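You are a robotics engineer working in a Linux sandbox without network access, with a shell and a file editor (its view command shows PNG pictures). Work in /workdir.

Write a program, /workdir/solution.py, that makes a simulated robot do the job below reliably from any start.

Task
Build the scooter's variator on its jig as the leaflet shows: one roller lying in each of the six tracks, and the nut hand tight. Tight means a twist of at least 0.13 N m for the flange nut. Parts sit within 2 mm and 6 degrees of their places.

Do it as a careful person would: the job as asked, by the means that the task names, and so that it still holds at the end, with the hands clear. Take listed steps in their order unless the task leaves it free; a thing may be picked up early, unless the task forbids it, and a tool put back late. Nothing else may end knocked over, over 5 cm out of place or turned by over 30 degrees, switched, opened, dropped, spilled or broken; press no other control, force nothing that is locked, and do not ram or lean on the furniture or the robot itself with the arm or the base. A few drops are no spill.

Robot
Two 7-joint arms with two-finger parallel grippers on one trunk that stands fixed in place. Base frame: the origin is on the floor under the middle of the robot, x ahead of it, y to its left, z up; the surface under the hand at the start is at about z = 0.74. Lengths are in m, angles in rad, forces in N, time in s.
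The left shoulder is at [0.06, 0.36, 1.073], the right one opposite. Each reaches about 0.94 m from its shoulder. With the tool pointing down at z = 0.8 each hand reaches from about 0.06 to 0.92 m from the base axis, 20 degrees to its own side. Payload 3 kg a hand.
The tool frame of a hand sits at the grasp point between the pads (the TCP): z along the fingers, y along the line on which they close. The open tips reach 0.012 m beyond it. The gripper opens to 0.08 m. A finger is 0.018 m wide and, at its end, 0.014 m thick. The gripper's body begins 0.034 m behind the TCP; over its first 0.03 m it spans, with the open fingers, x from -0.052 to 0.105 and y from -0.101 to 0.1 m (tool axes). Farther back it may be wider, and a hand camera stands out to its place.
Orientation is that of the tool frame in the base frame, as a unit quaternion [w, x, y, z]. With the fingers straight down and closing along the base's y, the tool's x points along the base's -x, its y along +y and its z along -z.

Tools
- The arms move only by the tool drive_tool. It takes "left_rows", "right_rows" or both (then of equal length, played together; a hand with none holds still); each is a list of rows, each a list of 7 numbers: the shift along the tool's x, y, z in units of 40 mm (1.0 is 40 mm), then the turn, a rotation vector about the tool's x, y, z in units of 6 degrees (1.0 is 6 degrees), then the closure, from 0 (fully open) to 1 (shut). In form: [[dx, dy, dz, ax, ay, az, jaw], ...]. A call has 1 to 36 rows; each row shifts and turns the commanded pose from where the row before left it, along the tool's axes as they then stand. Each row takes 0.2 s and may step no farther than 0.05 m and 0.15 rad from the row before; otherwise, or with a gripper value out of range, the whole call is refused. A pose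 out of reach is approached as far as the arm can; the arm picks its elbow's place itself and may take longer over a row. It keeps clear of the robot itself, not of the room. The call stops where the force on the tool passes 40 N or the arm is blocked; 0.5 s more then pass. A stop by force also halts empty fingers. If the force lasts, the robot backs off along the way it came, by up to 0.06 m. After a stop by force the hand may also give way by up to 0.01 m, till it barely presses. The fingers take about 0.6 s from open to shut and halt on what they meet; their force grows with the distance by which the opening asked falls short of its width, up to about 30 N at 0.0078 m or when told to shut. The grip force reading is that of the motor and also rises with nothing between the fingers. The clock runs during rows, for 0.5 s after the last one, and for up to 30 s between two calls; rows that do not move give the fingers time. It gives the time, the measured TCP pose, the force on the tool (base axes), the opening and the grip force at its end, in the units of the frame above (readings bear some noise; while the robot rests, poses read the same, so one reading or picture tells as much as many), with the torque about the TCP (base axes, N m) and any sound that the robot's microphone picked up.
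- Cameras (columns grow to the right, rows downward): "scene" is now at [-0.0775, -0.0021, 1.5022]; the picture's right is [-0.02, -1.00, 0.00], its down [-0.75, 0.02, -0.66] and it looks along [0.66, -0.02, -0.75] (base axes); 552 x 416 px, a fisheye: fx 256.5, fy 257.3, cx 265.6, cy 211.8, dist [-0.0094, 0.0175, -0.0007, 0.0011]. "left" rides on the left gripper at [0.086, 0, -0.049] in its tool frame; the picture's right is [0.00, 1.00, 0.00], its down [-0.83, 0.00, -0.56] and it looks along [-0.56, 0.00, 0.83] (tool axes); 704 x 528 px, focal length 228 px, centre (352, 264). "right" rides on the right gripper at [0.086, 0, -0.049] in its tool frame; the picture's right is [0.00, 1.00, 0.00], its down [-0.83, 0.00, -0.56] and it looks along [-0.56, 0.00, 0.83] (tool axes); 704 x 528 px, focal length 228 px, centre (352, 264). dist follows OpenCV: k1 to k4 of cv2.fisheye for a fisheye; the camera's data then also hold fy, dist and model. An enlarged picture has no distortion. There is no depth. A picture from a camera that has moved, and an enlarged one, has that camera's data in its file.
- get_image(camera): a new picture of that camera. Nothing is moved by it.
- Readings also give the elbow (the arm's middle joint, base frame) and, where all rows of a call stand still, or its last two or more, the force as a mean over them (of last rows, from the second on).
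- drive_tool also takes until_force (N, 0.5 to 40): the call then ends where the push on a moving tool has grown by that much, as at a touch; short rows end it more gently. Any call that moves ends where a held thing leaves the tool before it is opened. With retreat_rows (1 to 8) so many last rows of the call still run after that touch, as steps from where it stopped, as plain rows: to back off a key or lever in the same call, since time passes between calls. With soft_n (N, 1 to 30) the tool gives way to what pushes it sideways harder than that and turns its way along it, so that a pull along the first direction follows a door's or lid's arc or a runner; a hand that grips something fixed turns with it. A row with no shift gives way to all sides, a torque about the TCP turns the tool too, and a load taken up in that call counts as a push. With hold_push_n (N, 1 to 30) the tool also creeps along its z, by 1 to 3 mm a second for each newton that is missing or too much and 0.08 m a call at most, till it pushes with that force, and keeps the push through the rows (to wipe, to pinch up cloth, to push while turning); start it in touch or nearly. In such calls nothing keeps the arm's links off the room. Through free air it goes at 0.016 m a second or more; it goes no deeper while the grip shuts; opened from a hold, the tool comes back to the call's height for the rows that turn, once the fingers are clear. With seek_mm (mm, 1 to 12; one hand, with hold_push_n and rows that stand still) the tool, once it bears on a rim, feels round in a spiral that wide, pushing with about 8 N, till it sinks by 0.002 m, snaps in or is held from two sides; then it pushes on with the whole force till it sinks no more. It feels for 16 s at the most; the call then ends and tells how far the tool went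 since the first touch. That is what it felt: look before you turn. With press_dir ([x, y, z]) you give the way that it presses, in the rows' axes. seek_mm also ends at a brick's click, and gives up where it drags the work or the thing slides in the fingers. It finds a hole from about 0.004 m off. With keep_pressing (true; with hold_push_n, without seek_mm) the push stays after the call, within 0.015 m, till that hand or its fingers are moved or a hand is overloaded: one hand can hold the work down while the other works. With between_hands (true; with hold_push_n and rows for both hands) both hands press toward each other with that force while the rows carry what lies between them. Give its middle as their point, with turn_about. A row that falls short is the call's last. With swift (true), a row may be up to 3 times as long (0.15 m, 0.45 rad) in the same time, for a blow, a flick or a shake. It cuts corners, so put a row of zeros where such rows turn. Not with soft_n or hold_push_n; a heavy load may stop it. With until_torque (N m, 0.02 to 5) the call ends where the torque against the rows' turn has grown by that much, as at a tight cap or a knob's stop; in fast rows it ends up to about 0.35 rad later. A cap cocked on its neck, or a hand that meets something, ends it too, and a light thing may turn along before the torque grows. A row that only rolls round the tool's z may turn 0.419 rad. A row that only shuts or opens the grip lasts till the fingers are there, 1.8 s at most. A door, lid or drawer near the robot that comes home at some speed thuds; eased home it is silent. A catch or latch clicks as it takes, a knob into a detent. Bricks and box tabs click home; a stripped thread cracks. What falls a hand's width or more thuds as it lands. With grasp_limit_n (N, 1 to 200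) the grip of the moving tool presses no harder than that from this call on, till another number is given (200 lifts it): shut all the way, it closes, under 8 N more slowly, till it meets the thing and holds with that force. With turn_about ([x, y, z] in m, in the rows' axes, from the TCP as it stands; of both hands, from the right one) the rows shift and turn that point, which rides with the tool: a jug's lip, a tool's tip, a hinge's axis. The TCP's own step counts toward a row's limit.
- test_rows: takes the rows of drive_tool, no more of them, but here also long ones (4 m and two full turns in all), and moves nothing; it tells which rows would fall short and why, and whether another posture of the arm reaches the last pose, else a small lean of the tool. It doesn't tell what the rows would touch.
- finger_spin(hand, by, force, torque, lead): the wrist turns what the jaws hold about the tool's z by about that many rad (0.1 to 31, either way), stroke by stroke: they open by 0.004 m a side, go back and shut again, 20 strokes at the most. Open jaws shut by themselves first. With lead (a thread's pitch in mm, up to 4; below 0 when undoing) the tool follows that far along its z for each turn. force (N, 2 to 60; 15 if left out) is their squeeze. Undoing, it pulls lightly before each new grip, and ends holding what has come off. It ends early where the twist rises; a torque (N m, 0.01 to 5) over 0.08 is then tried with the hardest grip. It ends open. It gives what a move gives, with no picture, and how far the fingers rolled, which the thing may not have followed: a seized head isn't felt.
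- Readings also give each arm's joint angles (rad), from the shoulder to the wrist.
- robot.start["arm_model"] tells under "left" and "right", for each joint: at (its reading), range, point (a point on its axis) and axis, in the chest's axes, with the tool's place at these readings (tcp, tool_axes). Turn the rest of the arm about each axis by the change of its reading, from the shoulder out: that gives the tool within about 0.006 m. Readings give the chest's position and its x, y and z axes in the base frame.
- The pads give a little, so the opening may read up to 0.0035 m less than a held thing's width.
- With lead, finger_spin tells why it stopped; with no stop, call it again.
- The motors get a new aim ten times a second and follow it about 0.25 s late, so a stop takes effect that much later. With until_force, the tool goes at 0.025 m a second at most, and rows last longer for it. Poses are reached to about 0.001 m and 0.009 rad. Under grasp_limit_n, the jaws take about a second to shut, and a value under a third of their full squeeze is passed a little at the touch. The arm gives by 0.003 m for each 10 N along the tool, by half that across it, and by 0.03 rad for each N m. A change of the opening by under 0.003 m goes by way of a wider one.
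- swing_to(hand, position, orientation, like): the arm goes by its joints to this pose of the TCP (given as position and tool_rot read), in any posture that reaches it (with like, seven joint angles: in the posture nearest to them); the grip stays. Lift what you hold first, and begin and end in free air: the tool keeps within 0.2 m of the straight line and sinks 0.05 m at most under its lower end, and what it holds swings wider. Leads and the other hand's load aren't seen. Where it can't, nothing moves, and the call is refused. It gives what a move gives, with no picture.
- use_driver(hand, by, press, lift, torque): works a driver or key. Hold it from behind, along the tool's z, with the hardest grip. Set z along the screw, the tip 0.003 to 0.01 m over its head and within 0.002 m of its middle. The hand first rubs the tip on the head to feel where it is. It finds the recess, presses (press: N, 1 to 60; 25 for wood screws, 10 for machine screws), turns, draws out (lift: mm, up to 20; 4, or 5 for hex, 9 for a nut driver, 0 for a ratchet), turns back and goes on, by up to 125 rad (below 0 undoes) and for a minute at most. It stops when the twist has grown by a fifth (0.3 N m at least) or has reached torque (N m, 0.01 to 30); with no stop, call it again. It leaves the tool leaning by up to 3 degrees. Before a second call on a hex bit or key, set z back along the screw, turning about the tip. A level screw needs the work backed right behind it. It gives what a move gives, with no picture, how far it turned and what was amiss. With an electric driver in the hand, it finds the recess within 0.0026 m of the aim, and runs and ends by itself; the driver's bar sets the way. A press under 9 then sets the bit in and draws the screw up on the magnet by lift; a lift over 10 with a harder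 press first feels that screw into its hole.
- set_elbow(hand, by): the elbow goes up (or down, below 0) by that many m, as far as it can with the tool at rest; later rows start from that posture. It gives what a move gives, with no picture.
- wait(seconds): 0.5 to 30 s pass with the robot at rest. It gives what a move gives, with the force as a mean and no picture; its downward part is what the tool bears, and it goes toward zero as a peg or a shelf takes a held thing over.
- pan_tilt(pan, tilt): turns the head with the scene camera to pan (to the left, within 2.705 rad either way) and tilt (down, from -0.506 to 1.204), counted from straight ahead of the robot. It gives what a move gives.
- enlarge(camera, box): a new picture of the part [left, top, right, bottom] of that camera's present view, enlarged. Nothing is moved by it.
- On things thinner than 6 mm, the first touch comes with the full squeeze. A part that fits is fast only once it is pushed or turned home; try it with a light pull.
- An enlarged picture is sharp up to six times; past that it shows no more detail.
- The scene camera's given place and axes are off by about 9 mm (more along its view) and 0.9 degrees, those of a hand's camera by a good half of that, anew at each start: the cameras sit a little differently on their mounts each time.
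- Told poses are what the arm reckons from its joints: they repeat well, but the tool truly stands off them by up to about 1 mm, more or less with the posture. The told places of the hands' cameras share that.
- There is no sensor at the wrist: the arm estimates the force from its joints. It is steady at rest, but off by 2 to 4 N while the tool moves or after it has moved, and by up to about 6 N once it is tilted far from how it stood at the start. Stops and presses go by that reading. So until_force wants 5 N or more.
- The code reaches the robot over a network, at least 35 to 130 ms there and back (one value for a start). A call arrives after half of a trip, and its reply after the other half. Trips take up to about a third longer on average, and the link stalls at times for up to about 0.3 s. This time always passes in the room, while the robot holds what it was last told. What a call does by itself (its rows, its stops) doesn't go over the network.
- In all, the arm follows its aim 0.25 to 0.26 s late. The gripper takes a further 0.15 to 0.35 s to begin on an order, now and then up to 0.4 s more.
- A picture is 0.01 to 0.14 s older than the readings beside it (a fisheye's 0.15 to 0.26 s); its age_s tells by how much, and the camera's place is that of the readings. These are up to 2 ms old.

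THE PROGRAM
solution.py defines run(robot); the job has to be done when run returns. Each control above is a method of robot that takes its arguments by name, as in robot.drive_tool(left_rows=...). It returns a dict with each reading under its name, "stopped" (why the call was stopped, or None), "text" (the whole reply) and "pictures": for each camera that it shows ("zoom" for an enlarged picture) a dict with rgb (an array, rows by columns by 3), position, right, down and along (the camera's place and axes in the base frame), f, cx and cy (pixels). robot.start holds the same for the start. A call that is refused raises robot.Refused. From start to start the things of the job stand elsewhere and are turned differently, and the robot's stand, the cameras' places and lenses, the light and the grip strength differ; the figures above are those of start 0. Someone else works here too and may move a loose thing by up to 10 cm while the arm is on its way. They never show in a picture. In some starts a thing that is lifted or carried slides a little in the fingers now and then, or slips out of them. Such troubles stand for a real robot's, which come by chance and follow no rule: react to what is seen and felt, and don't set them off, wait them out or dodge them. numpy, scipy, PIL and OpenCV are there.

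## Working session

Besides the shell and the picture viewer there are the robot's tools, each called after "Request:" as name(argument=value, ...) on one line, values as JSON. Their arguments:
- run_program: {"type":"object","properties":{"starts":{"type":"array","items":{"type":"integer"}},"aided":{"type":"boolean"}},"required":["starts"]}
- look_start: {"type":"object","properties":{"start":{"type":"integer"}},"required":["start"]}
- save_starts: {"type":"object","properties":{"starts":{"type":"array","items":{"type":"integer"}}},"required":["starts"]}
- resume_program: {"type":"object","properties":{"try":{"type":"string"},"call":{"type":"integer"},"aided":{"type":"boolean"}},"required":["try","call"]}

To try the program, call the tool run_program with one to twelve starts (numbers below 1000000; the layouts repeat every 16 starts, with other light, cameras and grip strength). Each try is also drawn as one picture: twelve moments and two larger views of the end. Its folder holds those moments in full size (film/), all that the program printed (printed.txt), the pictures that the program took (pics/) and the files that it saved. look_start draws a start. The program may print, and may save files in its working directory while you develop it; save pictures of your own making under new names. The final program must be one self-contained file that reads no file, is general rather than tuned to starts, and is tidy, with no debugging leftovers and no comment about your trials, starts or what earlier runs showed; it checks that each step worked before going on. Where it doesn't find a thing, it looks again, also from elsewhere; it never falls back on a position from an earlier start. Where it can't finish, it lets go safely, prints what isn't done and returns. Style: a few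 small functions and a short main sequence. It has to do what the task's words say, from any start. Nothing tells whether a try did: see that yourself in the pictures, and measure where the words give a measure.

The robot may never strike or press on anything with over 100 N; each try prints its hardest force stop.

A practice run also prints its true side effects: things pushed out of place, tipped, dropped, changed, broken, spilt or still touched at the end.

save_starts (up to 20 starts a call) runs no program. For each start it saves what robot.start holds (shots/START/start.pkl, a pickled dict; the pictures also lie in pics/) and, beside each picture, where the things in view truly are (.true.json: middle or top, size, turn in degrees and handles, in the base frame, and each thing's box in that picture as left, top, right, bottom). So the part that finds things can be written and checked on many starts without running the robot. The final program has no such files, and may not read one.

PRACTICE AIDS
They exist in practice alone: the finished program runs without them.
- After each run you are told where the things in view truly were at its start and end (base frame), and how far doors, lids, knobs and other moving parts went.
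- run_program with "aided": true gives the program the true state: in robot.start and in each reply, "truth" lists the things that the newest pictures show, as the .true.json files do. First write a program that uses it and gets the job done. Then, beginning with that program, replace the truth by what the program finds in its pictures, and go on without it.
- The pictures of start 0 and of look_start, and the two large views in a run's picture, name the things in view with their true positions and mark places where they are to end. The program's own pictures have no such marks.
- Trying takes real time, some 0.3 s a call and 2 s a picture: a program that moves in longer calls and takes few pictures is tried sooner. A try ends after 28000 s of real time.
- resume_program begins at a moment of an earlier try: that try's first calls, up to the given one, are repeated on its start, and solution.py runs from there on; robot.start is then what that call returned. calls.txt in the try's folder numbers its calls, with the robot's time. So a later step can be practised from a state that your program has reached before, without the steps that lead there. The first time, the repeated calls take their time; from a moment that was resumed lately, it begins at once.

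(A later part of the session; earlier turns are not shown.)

```bash
cd /workdir && cat src/4_hand.py src/5_bench.py
```

```text
# --------------------------------------------------------------------- hands

OPENING = 7.0  # how much wider than a part the jaws stand around it

# Points on a finger, from its shut to its open place, and on the rest of the hand.
ACROSS = np.linspace(0, 14 + OPENING / 2, 6)
FINGER = np.vstack([lattice((-9, 9), ACROSS, (-7, -2, 3, 7.5)), lattice((-9, -4.5, 0, 4.5, 9), ACROSS, [12]),
                    lattice((-10, 0, 10), (0, 8, 16, 23), [-15]), lattice((-10, 0, 10), (0, 10, 20, 29), [-24])])
BODY = np.vstack([lattice((-14, -5, 5, 14), range(-100, 101, 10), [-31]),
                  lattice((-24, 24), range(-102, 103, 17), [-43]), lattice((-33, 33), range(-102, 103, 34), (-65, -95)),
                  lattice((-54, -43, -32), (-21, -7, 7, 21), [-42]), lattice([-56], (-21, 0, 21), (-58, -75)),
                  lattice((45, 58), (-20, 0, 20), [-55]), lattice((70, 82), range(-26, 27, 13), [-41]),
                  lattice((95, 107), range(-26, 27, 13), [-47]), lattice([115], (-26, 0, 26), [-75])]
                 + [circle(68, z, corners=8)[:-1] for z in (-125, -190, -255)])


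def hand_points(gap):
    finger = FINGER + Y * gap / 2
    return np.vstack([finger, finger * (1, -1, 1), BODY])


def attitude(yaw, tip=0.0):
    """The tool pointing down, turned by yaw and tipped about its closing line (camera up)."""
    return turn(Z * yaw) @ turn(Y * (180 + tip))


def taut(heights):
    """The heights of a string pulled tight over some heights."""
    string = heights.copy()
    for a, b in itertools.combinations(range(len(heights)), 2):
        string[a:b + 1] = np.maximum(string[a:b + 1], np.linspace(heights[a], heights[b], b - a + 1))
    return string


class Hand:
    """One arm with its gripper and camera."""

    def __init__(self, robot, side):
        self.robot, self.side = robot, side
        self.sign = 1 if side == "left" else -1
        self.shoulder = np.array([60, 360 * self.sign, 1073])
        self.home = shift((400, 480 * self.sign, 1000)) @ attitude(0)
        self.reading, self.jaw, self.tangled = robot.start, 0.0, False
        self.mount, self.offset, self.white = LENS, np.zeros(3), np.ones(3)
        self.aim, self.load = self.pose, None  # load: the part that it holds, in the tool's frame

    def call(self, control, **arguments):
        try:
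            return control(**arguments)
        except self.robot.Refused as refusal:
            raise Mishap(f"the robot refused a call: {refusal}") from refusal

    def read(self, name):
        return self.reading[f"{self.side}_{name}"]

    @property
    def pose(self):
        T = shift(np.array(self.read("position")) * 1000 + self.offset)
        T[:3, :3] = Rotation.from_quat(np.roll(self.read("tool_rot"), -1)).as_matrix()
        return T

    @property
    def gap(self):
        return self.read("width") * 1000

    def posture(self, T):
        """Shoulder to wrist distance, and the three wrist angles, with the elbow up."""
        z = T[..., :3, 2]
        forearm = flange = T[..., :3, 3] - 207 * z - self.shoulder
        for _ in range(4):
            out = unit(forearm - z * dot(forearm, z)[..., None])
            wrist = flange - 88 * out
            length = norm(wrist, axis=-1)
            bend = 0.21 + np.arccos(np.minimum((length ** 2 + 392.8 ** 2 - 326.6 ** 2) / (785.6 * length), 1))
            hinge = unit(np.cross(Z, wrist))
            forearm = unit(wrist * np.cos(bend)[..., None] + np.cross(hinge, wrist) * np.sin(bend)[..., None])
        roll = -self.sign * np.degrees(np.arctan2(dot(T[..., :3, 1], out), -dot(T[..., :3, 0], out)))
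        return length, angle_between(hinge, np.cross(out, z)), angle_between(forearm, z), wrap(roll + 45) - 45

    def strain(self, T):
        """How awkward poses are: 0 is easy, and 1 is the limit of the arm."""
        length, twist, bend, roll = self.posture(T)
        parts = [(length - 660) / 54, (360 - length) / 80, (twist - 25) / 95, (30 - bend) / 25,
                 (np.abs(roll + 45) - 110) / 40]
        return norm(np.maximum(parts, 0), 4, axis=0)

    def split(self, T):
        """An orientation as a lean from straight down and a yaw within the wrist's range."""
        lean = swing(-Z, T[:3, 2])
        yaw = bearing(-(inv(lean) @ T)[:3, 0])
        nominal = bearing(T[:3, 3] - self.shoulder) + self.sign * self.posture(T)[3]
        return turn_vector(lean), nominal + wrap(yaw - nominal)

    def path(self, start, end, step):
        """Poses from start to end, eased at both ends, that keep the wrist in its range."""
        (lean, yaw), (lean_end, yaw_end) = self.split(start), self.split(end)
        way = end[:3, 3] - start[:3, 3]
        ease = 0.7 if step > 10 else 0.0
        rows = max(norm(way) / step, np.hypot(norm(lean_end - lean), yaw_end - yaw) / 8)
        parts = np.linspace(0, 1, int(rows * (1 + 0.57 * ease)) + 2)[1:]
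        return [shift(start[:3, 3] + way * s) @ turn(lean + (lean_end - lean) * s)
                @ attitude(yaw + (yaw_end - yaw) * s)
                for s in (1 - ease) * parts + ease * parts ** 2 * (3 - 2 * parts)]

    def rows(self, poses, stride):
        """The robot's rows for some poses, cut up where they would be too long."""
        rows = []
        for a, b in zip([self.aim] + poses, poses):
            way, rotation = (inv(a) @ b)[:3, 3], turn_vector(inv(a) @ b)
            count = int(max(norm(way) / 49, norm(rotation) / 8.5) / stride) + 1
            rows += [[*(apply(turn(-rotation * k / count), way) / count / 40).tolist(),
                      *(rotation / count / 6).tolist(), self.jaw] for k in range(count)]
        return rows

    def play(self, poses, trust=0.0, **options):
        """Drives through the poses; gives the reason for a stop, if any.

        trust: the share by which the robot takes its next start from where the tool came to rest."""
        rows = self.rows(poses, 3 if options.get("swift") else 1)
        for k in range(0, len(rows), 36):
            self.reading = self.call(self.robot.drive_tool, **{f"{self.side}_rows": rows[k:k + 36]}, **options)
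            if self.load and self.gap < 5:
                name, self.load = self.load.shape.name, None
                raise Mishap(f"the {name} has slipped out of the fingers")
            if self.reading["stopped"]:
                self.aim = self.pose
                return self.reading["stopped"]
        miss = inv(poses[-1]) @ self.pose
        self.aim = poses[-1] @ shift(trust * miss[:3, 3]) @ turn(trust * turn_vector(miss))
        return None

    def misses(self, goal):
        return norm((self.pose - goal)[:3, 3]) > 4 or norm(turn_vector(inv(goal) @ self.pose)) > 4

    def follow(self, poses):
        """Drives through free air."""
        goal = poses[-1]
        stop = self.play(poses + [goal], 0.3)
        if not stop and self.misses(goal):
            self.aim = self.pose
            stop = self.play(self.path(self.aim, goal, 25) + [goal], 0.3)
        self.tangled = self.misses(goal)
        if stop or self.tangled:
            self.aim = self.pose
            raise Mishap(f"the {self.side} hand was stopped: {stop or 'out of reach'}")

    def move(self, goal, step=45.0):
        self.follow(self.path(self.aim, goal, step))

    def feel(self, goal, step=4.0, force=8.0):
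        """Goes down slowly till it touches something; gives the height that is left."""
        start, way = self.aim, unit((goal - self.aim)[:3, 3])
        if self.play(self.path(start, goal, step), until_force=force):
            self.aim = placed(goal, start[:3, 3] + way * (way @ (self.pose - start)[:3, 3]))
        return self.pose[2, 3] - goal[2, 3]

    def press(self, poses, force, **options):
        """Drives through some poses while it presses down."""
        self.play(poses, hold_push_n=force, press_dir=(-self.aim[2, :3]).tolist(), **options)
        self.aim = self.pose

    def untangle(self):
        """Lifts the hand, and swings the arm by its joints into the posture that it had at the start."""
        self.play(self.path(self.aim, raised(self.aim, 150), 45))
        position, orientation, like = (list(self.robot.start[f"{self.side}_{name}"])
                                       for name in ("position", "tool_rot", "joint angles"))
        self.reading = self.call(self.robot.swing_to, hand=self.side, position=position, orientation=orientation,
                                 like=like)
        self.aim, self.tangled = self.pose, False

    def travel(self, goal, blocks, land=True):
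        """Goes to a pose, or else to just over it, as low as the blocks on the way allow."""
        poses = np.array([self.aim] + self.path(self.aim, goal, 45))
        points = hand_points(max(self.gap, 80 * (1 - self.jaw)))
        points = apply(poses, np.vstack([points, self.load.corners]) if self.load else points)
        floor = np.full(points.shape[:2], TABLE + 58)
        for block in blocks:
            if block.summit > TABLE + 45:
                near = block.distance(points * (1, 1, 0) + Z * block.frame[2, 3]) < 28
                floor[near] = np.maximum(floor[near], block.summit + 15)
        lifts = taut(np.maximum(floor - points[..., 2], 0).max(axis=1))
        route = [raised(T, lift) for T, lift in zip(poses, lifts)]
        self.follow(self.path(self.aim, route[0], 25) + route[1:] + (self.path(route[-1], goal, 25) if land else []))

    def set_gap(self, gap, move=True):
        self.jaw = float(np.clip(1 - gap / 80, 0, 1))
        if move:
            self.play([self.aim])

    def viewing(self, eye, attitudes):
        """An easy pose, in one of some attitudes, that brings the camera as near to a point as may be."""
        back = unit((self.shoulder - eye) * (1, 1, 0))
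        poses = np.array([placed(T, eye + back * pull - (T @ self.mount)[:3, 3])
                          for pull in range(0, 300, 10) for T in attitudes])
        return poses[np.maximum(self.strain(poses), 0.8).argmin()]

    def facing(self, point, distance, yaw, tip=0.0):
        """The same for a camera that faces a point from a distance."""
        return self.viewing(point - distance * (attitude(yaw, tip) @ self.mount)[:3, 2], [attitude(yaw, tip)])

    def above(self, point):
        """The same for a camera right above a point."""
        yaw = bearing(point - self.shoulder)
        return self.viewing(point + Z * 160, [attitude(yaw + self.sign * spin, tip)
                                              for spin, tip in ((0, 30), (-90, 25), (-170, 12))])

    def look(self, point, radius):
        """An enlarged view of what lies within a radius of a point."""
        q = apply(inv(self.pose @ self.mount), np.vstack([circle(radius, 0), circle(0, radius / 2)]) + point)
        uv = np.clip(q[:, :2] / np.maximum(q[:, 2:], 1) * 228 + (352, 264), 0, (704, 528))
        half = np.array([352, 264]) * max(1 / 6, *np.ptp(uv, axis=0) / (704, 528))
        middle = np.clip((uv.min(axis=0) + uv.max(axis=0)) / 2, half, (704, 528) - half)
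        frame = [*(middle - half).tolist(), *(middle + half).tolist()]
        picture = self.call(self.robot.enlarge, camera=self.side, box=frame)["pictures"]["zoom"]
        lens = np.eye(4)
        lens[:3, :3] = Rotation.from_matrix(np.stack([picture[k] for k in ("right", "down", "along")], 1)).as_matrix()
        return View(picture, placed(lens @ inv(LENS), self.pose[:3, 3]), self.mount, self.gap, self.white)


# ----------------------------------------------------------------- the bench

TABLE_TOP = box(0, 2000, -2000, 2000, TABLE)
# In the jig's frame: its white label, the room that the work takes, and what stands behind it.
LABEL = strokes([rectangle(-68, -60, 47, 14.2)], 1)[0]
WORK = np.vstack([circle(47, 36), circle(47, 78), circle(8, 108)])
FURNITURE = [box(37, 450, -585, -215, 62), box(37, 60, -585, -223, 72), box(37, 55, -415, -335, 94),
             box(175, 450, -220, 240, 260), box(50, 450, 200, 390, 35), box(68, 450, 440, 700, 45)]
# The pegs and rails on the right and the left board, and how high parts lie on their pegs.
PEGS = {-1: [box(x - 5, x + 5, y - 9, y + 9, 17) for x in (0, 60) for y in (-80, 0, 80)]
        + [Block(19, 3, frame=shift((-60, y, 0))) for y in (-80, 0, 80)],
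        1: [Block(26, 7, frame=shift((-60, y, 0))) for y in (-95, -30, 35, 100)]
        + [Block(26, 10, frame=shift((38, y, 0))) for y in (-65, 70)]}
STANDS = {SHIM: 10, WASHER: 10, PLATE: 11.5}

# The leaflet's steps, with the number of parts.
ORDER = {SHIM: 1, SLEEVE: 1, SHEAVE: 1, ROLLER: 6, PLATE: 1, BUSH: 3, WASHER: 1, NUT: 1}
# Heights over the table at which the parts on the shaft sit (the nut before it is turned), and are let go.
SEATS = {SHIM: 47, SLEEVE: 49, SHEAVE: 49.2, PLATE: 76.4, WASHER: 89.2, NUT: 99}
RELEASES = {SHIM: 72, SLEEVE: 56, SHEAVE: 52, PLATE: 78, WASHER: 95, NUT: 98}
SHAFT_TIP, NUT_SEAT = 104.5, 92
# The seats on the sheave. A roller's x points outward and its y up.
ON_SHEAVE = {ROLLER: [turn(Z * a) @ shift((21.4, 0, 17.8)) @ turn(X * 90) @ shift(-ROLLER.middle) for a in TRACKS],
             BUSH: [shift(pin + Z * 24.8) for pin in PINS]}
ROTOR = (SHEAVE, ROLLER, PLATE, BUSH)  # what turns as one on the shaft
SHEAVE_YAW = 62  # a pin toward the label, once the nut has dragged it round a little


class Part:
    """A shape at a pose, and how well it fitted a picture there."""

    def __init__(self, shape, pose, score=1.0):
        self.shape, self.pose, self.score = shape, pose, score
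        self.middle, self.corners = apply(pose, shape.middle), apply(pose, shape.corners)
        self.blocks = [block.moved(pose) for block in shape.blocks]
        self.hull = self.middle + 1.15 * (apply(pose, shape.points) - self.middle)

    def overlaps(self, other):
        return norm((self.middle - other.middle)[:2]) < max(self.shape.radius, other.shape.radius) + 3


def on_its_side(T):
    """A lying part's pose, rolled so that its y is level, as the jaws will roll it."""
    roll = -np.degrees(np.arctan2(T[2, 1], -T[2, 0]))
    return T @ turn(Z * roll) if abs(T[2, 2]) < 0.5 else T


class Bench:
    """What is known of the table: the jig and what is built on it, the boards and the loose parts."""

    def __init__(self, hands):
        self.hands, self.jig, self.furniture = hands, None, []
        self.boards, self.sightings, self.built = {}, [], []
        self.last_place = np.zeros(3)
        self.setbacks, self.patience, self.chance = 0, 30, np.random.default_rng(0)

    def whim(self, count):
        """Random costs that grow with each setback, so that what failed isn't tried the same way again."""
        return self.chance.random(count) * min(self.setbacks, 4)

    def fitted(self, shape):
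        return [part for part in self.built if part.shape is shape]

    def move_built(self, part, T, riders=()):
        """Corrects the pose of a built part, and moves the parts of some other shapes with it."""
        change = T @ inv(part.pose)
        self.built = [Part(other.shape, change @ other.pose) if other is part or other.shape in riders else other
                      for other in self.built]

    @staticmethod
    def settled(shape, T):
        """A part that was let go just over the table, as it will come to rest."""
        spot = apply(T, shape.middle) * (1, 1, 0) + Z * (TABLE - 0.5)
        upright = abs(T[2, 2]) > 0.5
        return Part(shape, shape.resting(spot, 0 if upright else 90, bearing(T[:3, 0 if upright else 2])), 0.99)

    def missing(self, shape):
        """How many parts of a shape are still to be built in."""
        return ORDER[shape] - len(self.fitted(shape))

    def on_shaft(self, height, yaw):
        return shift(apply(self.jig, Z * height)) @ turn(Z * yaw)

    def on_work(self, points):
        return norm((points - self.jig[:3, 3])[..., :2], axis=-1) < 43

    def is_free(self, shape, seat):
        return not any(Part(shape, seat).overlaps(part) for part in self.fitted(shape))

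    def seats(self, shape):
        """The poses in which the parts of a shape are to sit."""
        if shape in ON_SHEAVE:
            return [self.fitted(SHEAVE)[0].pose @ seat for seat in ON_SHEAVE[shape]]
        if shape is PLATE:
            return [self.on_shaft(SEATS[shape], bearing(self.fitted(SHEAVE)[0].pose[:3, 0]))]
        return [self.on_shaft(SEATS[shape], bearing(self.jig[:3, 0]) + SHEAVE_YAW)]

    def free_seats(self, shape):
        return [seat for seat in self.seats(shape) if self.is_free(shape, seat)]

    def screened(self, view, shape):
        """A view of the work, set up to leave out what its other parts hide of a shape."""
        view.screens = self.furniture[len(FURNITURE) + 1:] + [
            block for part in self.built if part.shape is not shape for block in part.blocks]
        return view

    @property
    def loose(self):
        """The loose parts: the best sightings, one for each place and no more of a shape than there are."""
        parts = []
        for part in sorted(self.sightings, key=lambda part: -part.score):
            if (sum(other.shape is part.shape for other in parts) < self.missing(part.shape)
                    and not any(part.overlaps(other) for other in parts)):
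                parts.append(part)
        return parts

    def set_jig(self, jig):
        self.jig = jig
        self.furniture = [block.moved(jig) for block in FURNITURE + JIG.blocks]

    def blocks(self, but=None):
        """All obstacles, but for one part."""
        parts = self.loose + self.built + list(self.boards.values())
        parts = [part for part in parts if part is not but]
        return ([TABLE_TOP] + self.furniture + [block for part in parts for block in part.blocks]
                + [peg.moved(board.pose) for side, board in self.boards.items() for peg in PEGS[side]])

    def open_ground(self, points):
        """Which points lie over the table's top, clear of the furniture and of the jig's bright spots."""
        x, y, _ = np.moveaxis(apply(inv(self.jig), points), -1, 0)
        clear = [block.distance(points) > 0 for block in self.furniture[:len(FURNITURE)]]
        return np.all(clear + [np.abs(x + 22) < 208, np.abs(y) < 610,
                               np.hypot(np.abs(x) - 63, np.abs(y) - 78) > 9,
                               (np.abs(x + 63) > 9) | (np.abs(y) > 53)], axis=0)

    @property
    def slabs(self):
        return [board.blocks[0] for board in self.boards.values()] + [JIG.blocks[0].moved(self.jig)]

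    def overhang(self, point, lift):
        """How far a point lies beside the board or the jig's base that is this high; for the table, within any."""
        gaps = [slab.distance(point * (1, 1, 0) + Z * (TABLE + 6)) for slab in self.slabs if lift in (0, slab.top)]
        return min(gaps, default=np.inf) if lift else 4 - min(gaps)

    def recognise(self, view, pixel, shape, reach):
        """The part of a shape, at rest in any way, that best fits the picture near a pixel."""
        sag = 6 if shape.period == 120 else 0.7
        floors = {(0, 0), (JIG.blocks[0].top, 0), (BOARD.height, 0), (BOARD.height, STANDS.get(shape, 0))}
        fits = [(0.0, np.eye(4))]
        for rests, (lift, stand) in itertools.product(shape.rests, floors):
            tilt, height = sag if abs(rests[0][2, 2]) > 0.5 else 5, apply(rests[0], shape.middle)[2]
            point = view.on_level(pixel, TABLE + lift + stand + height) - Z * height
            if self.overhang(point, lift) < 6:
                view.screens = [slab for slab in self.slabs if not lift and slab.distance(point + Z) < 25]
                score, T = locate(view, shape, [shift(point) @ T for T in rests], reach, (5, 5, sag, tilt, tilt, 10))
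                fits.append((score * (0.75 if self.overhang(apply(T, shape.middle), lift) > 2 * sag else 1), T))
        score, T = max(fits, key=lambda fit: fit[0])
        return Part(shape, on_its_side(T), score)

    def find_board(self, view, side):
        for pixel in itertools.islice(view.patches(WOOD, 200, 0.5, self.open_ground), 1):
            point = view.on_level(pixel, TABLE + 12) - Z * 12
            guesses = [shift(point + X * x) @ T for T in BOARD.rests[0] for x in (-20, 20)]
            score, T = locate(view, BOARD, guesses, 45, (9, 9, 0.3, 0.1, 0.1, 3))
            if score > 0.5:
                self.boards[side] = Part(BOARD, T @ turn(Z * 180 * (T[0, 0] < 0)), score)

    def find_parts(self, view):
        """Takes note of the loose parts in a picture."""
        known = [apply(self.jig, WORK)] + [part.hull for part in self.loose if part.score > 0.7]
        for shapes in ([SHEAVE], [PLATE], [ROLLER], [BUSH, NUT, SLEEVE, SHIM, WASHER]):
            size, least, reach = (70, 0.3, 22) if shapes[0].period == 120 else (15, 0.15, 9)
            shapes = [shape for shape in shapes if self.missing(shape)]
            for pixel in view.patches(shapes[0].tint, size, least, self.open_ground, known) if shapes else ():
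                parts = [self.recognise(view, pixel, shape, reach) for shape in shapes]
                parts = [part for part in parts if part.score > (0.3 if part.shape is ROLLER else 0.42)]
                known += [part.hull for part in sorted(parts, key=lambda part: part.score)[-1:]]
                self.sightings += [part for part in parts if self.open_ground(part.middle * (1, 1, 0) + Z * 750)
                                   and view.shows(part.middle + circle(14, 0)).all()]

    def refit(self, view):
        """Corrects the poses of the plate and the sheave, which turn freely, by a picture of the work."""
        shapes = [shape for shape in (PLATE, SHEAVE) if self.fitted(shape)][:1 + bool(self.missing(BUSH))]
        for shape, play, riders in zip(shapes, (28, 4), (ROTOR, ON_SHEAVE)):
            part, lead = self.fitted(shape)[0], self.fitted(shapes[0])[0]
            yaw = wrap(bearing(lead.pose[:3, 0]) - bearing(part.pose[:3, 0]), 120)
            guesses = [part.pose @ turn(Z * (yaw + a)) for a in range(-play, play + 1, 4)]
            score, T = locate(self.screened(view, shape), shape, guesses, 1, (0.5, 0.5, 0.3, 0.3, 0.3, 3))
            if score > 0.45:
                self.move_built(part, T, riders)

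    def check_seat(self, view, shape, seat):
        """Takes note of the part that sits in a seat, or is caught above it."""
        lifts = np.arange(0, TABLE + SHAFT_TIP + 2 - seat[2, 3], 2.5)
        guesses = [raised(T, lift) for T in spun(seat, shape.period, 6) for lift in lifts]
        score, T = locate(self.screened(view, shape), shape, guesses, 1, (0.5, 0.5, 1.5, 2, 2, 5), keep=5)
        off = apply(T, shape.middle) - apply(seat, shape.middle)
        if score > 0.45 and norm(off[:2]) < 2.5:
            (self.built if off[2] < {BUSH: 3.7, NUT: 3}.get(shape, 2) else self.sightings).append(Part(shape, T))

    def check_track(self, view, seat):
        """Takes note of whether a roller lies in a track, if the track is in sight."""
        back = apply(seat, lattice((-3, 0, 3), [7.7], (3, 5, 8, 10)))
        seen = self.screened(view, ROLLER).sees(back)
        if seen.mean() < 0.5:
            return
        self.built = [part for part in self.built if part.shape is not ROLLER or not part.overlaps(Part(ROLLER, seat))]
        if view.tinted(view.colours(back[seen]), BLUE).mean() > 0.4:
            middle = seat @ shift(ROLLER.middle)
            guesses = [raised(middle, lift) @ turn(way) @ shift(-ROLLER.middle)
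                       for way, lift in ((Y * 0, 0), (Y * 90, 3.6), (Y * 45, 5), (Y * -45, 5), (X * 90, 6.5))]
            fits = [locate(view, ROLLER, [T], 2, (1, 1, 1, 4, 4, 4)) for T in guesses]
            if fits[0][0] > max(0.3, *(score for score, _ in fits[1:])):
                self.built.append(Part(ROLLER, fits[0][1]))

    def find_stray(self, view, shape):
        """Takes note of a small part that lies on the work, out of its place."""
        top = TABLE + (78.5 if self.fitted(PLATE) else 66)
        known, fits = [part.hull for part in self.fitted(shape)], []
        for pixel in view.patches(shape.tint, 15, 0.3, self.on_work, known, top + 7):
            spot = view.on_level(pixel, top + 7) - Z * 7
            guesses = [shape.resting(spot, tilt, yaw) for tilt in (0, 30, 60, 90, 180) for yaw in range(0, 360, 20)]
            fits.append(locate(self.screened(view, shape), shape, guesses, 8, (3, 3, 2, 15, 15, 15), keep=6))
        fits = [fit for fit in fits if norm((apply(fit[1], shape.middle) - self.jig[:3, 3])[:2]) > 12]
        score, T = max(fits, key=lambda fit: fit[0], default=(0.0, None))
        if score > (0.3 if shape is ROLLER else 0.6):
            self.sightings.append(Part(shape, T, score))

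    def forget(self, point, radius, axes=(1, 1, 0)):
        self.sightings = [part for part in self.sightings if norm((part.middle - point) * axes) > radius]
```

```bash
cd /workdir && cat src/6_plan.py
```

```text
# ------------------------------------------------------------------ planning

class Grip(NamedTuple):
    """A way to hold a part: the tool's pose in the part's frame."""
    tool: np.ndarray
    width: float
    cost: float


class Plan(NamedTuple):
    """A way to take a part from its pose (start) to another (goal), which may be a stop on the table."""
    cost: float
    hand: Hand
    part: Part
    grip: Grip
    start: np.ndarray
    goal: np.ndarray = None
    stopover: bool = False


def clearance(tools, width, blocks):
    """How close the hand comes to some blocks at each of some poses, up to 8."""
    body = hand_points(width)
    x, y, z = np.moveaxis(tools[:, :3, :3] @ body.T + tools[:, :3, 3:], 1, 0).reshape(3, -1).astype(np.float32)
    owners, room = np.repeat(np.arange(len(tools)), len(body)), np.full(len(tools), 8.0)
    for block in sorted(blocks, key=lambda block: -block.summit):
        low = z < block.summit + 8
        if low.mean() < 0.7 if len(z) else False:
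            x, y, z, owners, low = x[low], y[low], z[low], owners[low], low[low]
        reach = np.abs(block.frame[:2, :3]) @ (*np.add(block.half, block.radius), block.top) + 8
        near = low & (np.abs(x - float(block.frame[0, 3])) < reach[0]) & (np.abs(y - float(block.frame[1, 3])) < reach[1])
        np.minimum.at(room, owners[near], block.distance(np.stack([x[near], y[near], z[near]], axis=1)))
    return room


def tightness(room):
    return np.where(room > 0.05, 4 * np.exp(-np.abs(room) / 1.5), np.inf)


def side_grips(shape, width, span, heights, spins=(0,), most=180):
    """Grips across a part's axis, within a span of its height, with the tool tipped by up to most."""
    line = np.outer(np.linspace(*span, 12), Z)
    grips = []
    for tip, height, x in itertools.product(TIPS[np.abs(TIPS) <= most], heights, (-4.5, -2, 0, 2, 4.5)):
        corner = 4.5 * (np.abs(polar(1, tip)).sum() - 1) * (abs(tip) <= 60)  # how much lower it reaches when tipped
        tool = shift(Z * (height + corner)) @ attitude(spins[0], tip) @ shift((-x, 0, -7.5))
        u, _, w = apply(inv(tool), line).T
        depths = np.min([9 - np.abs(u), 12 - w, w + 7], axis=0)
        hold = min(1, np.clip(depths / 2.5, 0, 1).mean() * max(1, (span[1] - span[0]) / 8))
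        for T in [turn(Z * (spin - spins[0])) @ tool for spin in spins] if hold > 0.25 else ():
            own = tightness(clearance(T[None], width + 0.3, shape.blocks[1:]))[0]
            grips += [Grip(T, width, 1.5 / hold - 1.5 + own + abs(u.mean()) / 10)] * int(own < np.inf)
    return grips


def corner_grips(width):
    """Grips on a thin ring that lies flat on the table, with the lowest corners of tipped fingers."""
    return [Grip(shift((0.7 * np.sign(tip), 0, 0.2)) @ attitude(0, tip) @ shift((9 * np.sign(tip), 0, -12)), width, 6)
            for tip in (20, -20, 30, -30, 38, -38)]


TIPS = np.array([0, 180] + [sign * tip for sign in (1, -1)
                            for tip in (10, 20, 30, 38, 45, 60, 75, 90, 105, 120, 135, 150, 165)])
GRIPS = {
    SHIM: side_grips(SHIM, 27, (0.4, 1.6), (-0.5, 4.7), most=45) + corner_grips(27),
    WASHER: side_grips(WASHER, 22, (0.4, 2.1), (1, 4.7), most=45) + corner_grips(22),
    SLEEVE: side_grips(SLEEVE, 20, (0.5, 27.5), (19, 24), most=90),
    SHEAVE: side_grips(SHEAVE, 27, (17.8, 25.5), [23.7], (0, 60), 45),
    PLATE: side_grips(PLATE, 25.6, (2, 12.3), [9.5], range(0, 120, 15), 45),
    BUSH: side_grips(BUSH, 15.5, (5.5, 14.6), (7, 10, 12, 14, 16.5)),
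    NUT: side_grips(NUT, 19, (1.6, 14), (9, 12, 15), most=90) + side_grips(NUT, 23, (0.3, 1.6), (1, 5)),
    PIN: side_grips(PIN, 5.8, (29, 37.7), [34.5], most=45),
    ROLLER: side_grips(ROLLER, 16, (0.8, 12.2), (6.5, 9), most=90)
    + [Grip(shift(ROLLER.middle) @ turn(X * 90) @ shift((-side * x, 0, -z)), 13, cost) for side in (-1, 1)
       for x, z, cost in ((2, 12, 0), (4.5, 14.5, 0.3), (9, 12, 0.3), (12.2, 13.6, 0.5), (2, 16.5, 3))],
}
PINCHES = [Grip(attitude(yaw, tip) @ turn(X * roll) @ shift((-x, 0, -z)), 0, cost + abs(roll) / 10)
           for yaw in range(0, 360, 15) for tip in (0, 15, -15, 30, -30, 45) for roll in (0, 15, -15)
           for x, z, cost in ((0, 9, 6), (4.5, 9, 6.5), (-4.5, 9, 6.5), (0, 12, 7.5), (6.5, 11.5, 8), (-6.5, 11.5, 8),
                              (0, 14, 11), (7, 13.5, 12), (-7, 13.5, 12))]
# Shut fingers that push along x with the lowest corner of one side, or drag with their lowest edge, at the origin.
PUSHES = np.array([shift((-14, side, 0)) @ attitude(yaw, tip) @ shift((9 * np.sign(tip), 0, -12))
                   for yaw in (90, -90) for tip in (0, 10, -10, 20, -20, 30, -30, 45) for side in (0, -3, 3)])
DRAGS = np.array([attitude(yaw, tip) @ shift((9 * np.sign(tip), side, -12))
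                  for yaw in range(0, 360, 15) for tip in (0, 15, -15, 30, -30, 45) for side in (0, -9, 9)])
# How a roller is held in its track: cost, how far out from and up over its seat, and the outward lean of the
# fingers, which have to pass between the shaft and a pin and end just over the sleeve.
LAYINGS = ((0, 2.0, 4.7, 15), (0.5, 1.4, 4.3, 18), (2, 1.0, 4.5, 20), (5, 0.9, 5.7, 22), (10, 0.8, 7.6, 25))


def hold_costs(hand, tools, width, blocks):
    """How hard it is for a hand to stand at some poses; infinite where it can't."""
    lean = angle_between(tools[..., :3, 2], -Z)
    costs = np.where(lean < 62, (lean / 25) ** 2 + 6 * np.maximum(-tools[..., 2, 0], 0), np.inf)
    strain, roll = hand.strain(tools[costs < np.inf]), hand.posture(tools[costs < np.inf])[3]
    costs[costs < np.inf] += np.where(strain < 0.88, 4 * strain ** 2 + ((roll + 10) / 200) ** 2, np.inf)
    costs[costs < np.inf] += tightness(clearance(tools[costs < np.inf], width, blocks))
    return costs


def best_holds(hand, shape, grips, places, blocks):
    """For each grip (all of one width), the least cost of it at one of some places (cost, pose), and that pose."""
    poses = (np.array([pose for _, pose in places])[:, None] @ shape.likenesses).reshape(-1, 4, 4)
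    costs = hold_costs(hand, poses[:, None] @ np.array([grip.tool for grip in grips]), grips[0].width, blocks)
    costs += np.repeat([cost for cost, _ in places], len(shape.likenesses))[:, None]
    return costs.min(axis=0), poses[costs.argmin(axis=0)]


def cheapest(plans):
    return min((plan for plan in plans if plan and plan.cost < np.inf), key=lambda plan: plan.cost, default=None)


def pick_plans(bench, hands, part):
    """The ways to take hold of a part, grouped by hand and width; their goals are left open."""
    groups = []
    for hand in hands:
        for _, grips in itertools.groupby(GRIPS[part.shape], lambda grip: grip.width):
            grips = list(grips)
            costs, starts = best_holds(hand, part.shape, grips, [(0, part.pose)], bench.blocks(part))
            costs += bench.whim(len(costs)) + 20 * max(0.5 - part.score, 0)
            groups.append([Plan(cost + grip.cost, hand, part, grip, start)
                           for cost, grip, start in zip(costs, grips, starts) if cost < np.inf])
    return [group for group in groups if group]


def pinch_plans(bench, hands, part):
    """The same for a rough pinch, heedless of how it lies, that gets a small part out of a corner."""
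    tools = shift(part.middle) @ np.array([pinch.tool for pinch in PINCHES])
    width, groups = 2 * part.shape.radius + 1, []
    for hand in hands if part.shape in (ROLLER, BUSH, NUT) else ():
        costs = hold_costs(hand, tools, width, bench.blocks(part))
        costs += [pinch.cost for pinch in PINCHES] + bench.whim(len(costs))
        groups.append([Plan(costs[k], hand, part, Grip(inv(part.pose) @ tools[k], width, 0), part.pose)
                       for k in np.argsort(costs)[:8] if costs[k] < np.inf])
    return [group for group in groups if group]


def complete(bench, groups, goals):
    """The best of some ways to hold a part by which it can be brought to one of some goals."""
    plans = []
    for group in groups:
        hand, part = group[0].hand, group[0].part
        costs, ends = best_holds(hand, part.shape, [plan.grip for plan in group], goals, bench.blocks(part))
        plans += [plan._replace(cost=plan.cost + cost, goal=end) for plan, cost, end in zip(group, costs, ends)]
    return cheapest(plans)


def free_spot(bench, part):
    """A roomy place on the table that both hands reach well."""
    spots = apply(bench.jig, lattice(range(-200, 41, 15), range(-450, 451, 15), [5]))
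    room = np.min([block.distance(spots) for block in bench.blocks(part) if block is not TABLE_TOP], axis=0)
    room = np.minimum(room, spots[:, 0] - bench.jig[0, 3] + 245) - part.shape.radius
    tools = np.array([shift(spot) @ attitude(0) for spot in spots])
    costs = sum(hand.strain(tools) for hand in bench.hands) + norm(spots - bench.jig[:3, 3], axis=1) / 300
    return spots[(costs - np.minimum(room, 45) / 10 + bench.whim(len(spots)) / 4).argmin()] * (1, 1, 0) + Z * TABLE


def plan_stopover(bench, groups, goals):
    """A way to set a part down so that it can then be brought to a goal, or at least lies better."""
    part = groups[0][0].part
    shape, spot, plans = part.shape, free_spot(bench, part), []
    for tilt in [0] * (shape is not ROLLER) + [90] * (len(shape.rests) > 1):
        for yaw in range(0, 360, 30) if tilt else range(0, max(shape.period, 1), 15):
            rest = shape.resting(spot, tilt, yaw)
            askew = ([shape.resting(spot, tilt + more, yaw) for more in (-18, 18)] if tilt else
                     [shape.resting(spot, 15, a) for a in range(0, 360, 45)])
            plan = complete(bench, groups, [(3, rest)] + [(5, T) for T in askew if len(shape.rests) > 1])
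            if plan and not any(other.cost < plan.cost + 2 for other in plans):
                onward = complete(bench, pick_plans(bench, bench.hands, Part(shape, rest)), goals)
                plans.append(plan._replace(cost=plan.cost + (onward.cost if onward else 25), stopover=True))
        if plans and cheapest(plans).cost < 18:
            break
    return cheapest(plans)


def plan_shove(bench, part):
    """The cost, the hand, the tool's first pose and the shift by which a part is best slid into more room."""
    blocks, points = bench.blocks(part), apply(part.pose, part.shape.points) - part.middle
    foot, top = points[:, 2].min() + 1, points[:, 2].max()
    options = [(np.inf, None, None, None)]
    for way in polar(np.array([[24], [45], [80]]), np.arange(0, 360, 15)).reshape(-1, 3):
        track = part.middle + np.linspace(0, 1, 12)[:, None] * way
        room = np.min([block.distance(track) for block in blocks if block.summit > part.middle[2] - 3], axis=0)
        if room.min() < min(room[0], 11) - 1 or bench.on_work(part.middle):
            continue
        rear = turn(Z * bearing(way)) @ shift(X * ((points @ unit(way)).min() - 3)) @ PUSHES
        kinds = [(0, 0, raised(rear, foot)), (3, 0, raised(rear, max(foot, top - 2.5))),
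                 (3 + norm(np.cross(way, part.pose[:3, 2])) / 4, 2.5, raised(DRAGS, top))]
        moved = Part(part.shape, shift(0.5 * way) @ part.pose)  # what rolls goes only half the way
        holds = pick_plans(bench, bench.hands, moved) or pinch_plans(bench, bench.hands, moved)
        onward = cheapest(sum(holds, [])).cost if holds else 25
        for hand, (cost, push, tools) in itertools.product(bench.hands, kinds):
            tools = shift(part.middle) @ tools
            costs = sum(hold_costs(hand, shift(s * way) @ tools, -OPENING, blocks) for s in (0, 0.3, 1)) / 3
            costs += cost + onward + bench.whim(len(tools))
            options.append((costs.min(), hand, raised(tools[costs.argmin()], -push), way))
    return min(options, key=lambda option: option[0])


def releases(shape, seat):
    """The places (cost, pose) at which a part may be let go over its seat."""
    if shape is ROLLER:
        return [(cost, seat @ shift((out, up, 0)) @ turn(Z * -lean)) for cost, out, up, lean in LAYINGS]
    if shape is BUSH:
        return [(0, seat)]
    goal = raised(seat, RELEASES[shape] - SEATS[shape])
    others = spun(goal, shape.period, 15) if shape is not PLATE else []
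    return [(0, goal)] + [(1.5 * (shape is SHEAVE), T) for T in others[1:]]


def choose(bench, parts, goals):
    """The best way to bring one of some parts to one of some goals, or nearer to it."""
    holds = [pick_plans(bench, bench.hands, part) for part in parts]
    plans = [complete(bench, groups, goals) for groups in holds]
    for part, groups in zip(parts, holds):
        if not any(plan and plan.cost < 12 for plan in plans):
            groups = groups + pinch_plans(bench, bench.hands, part)
            plans += [plan_stopover(bench, groups, goals)] if groups else []
    return cheapest(plans)
```

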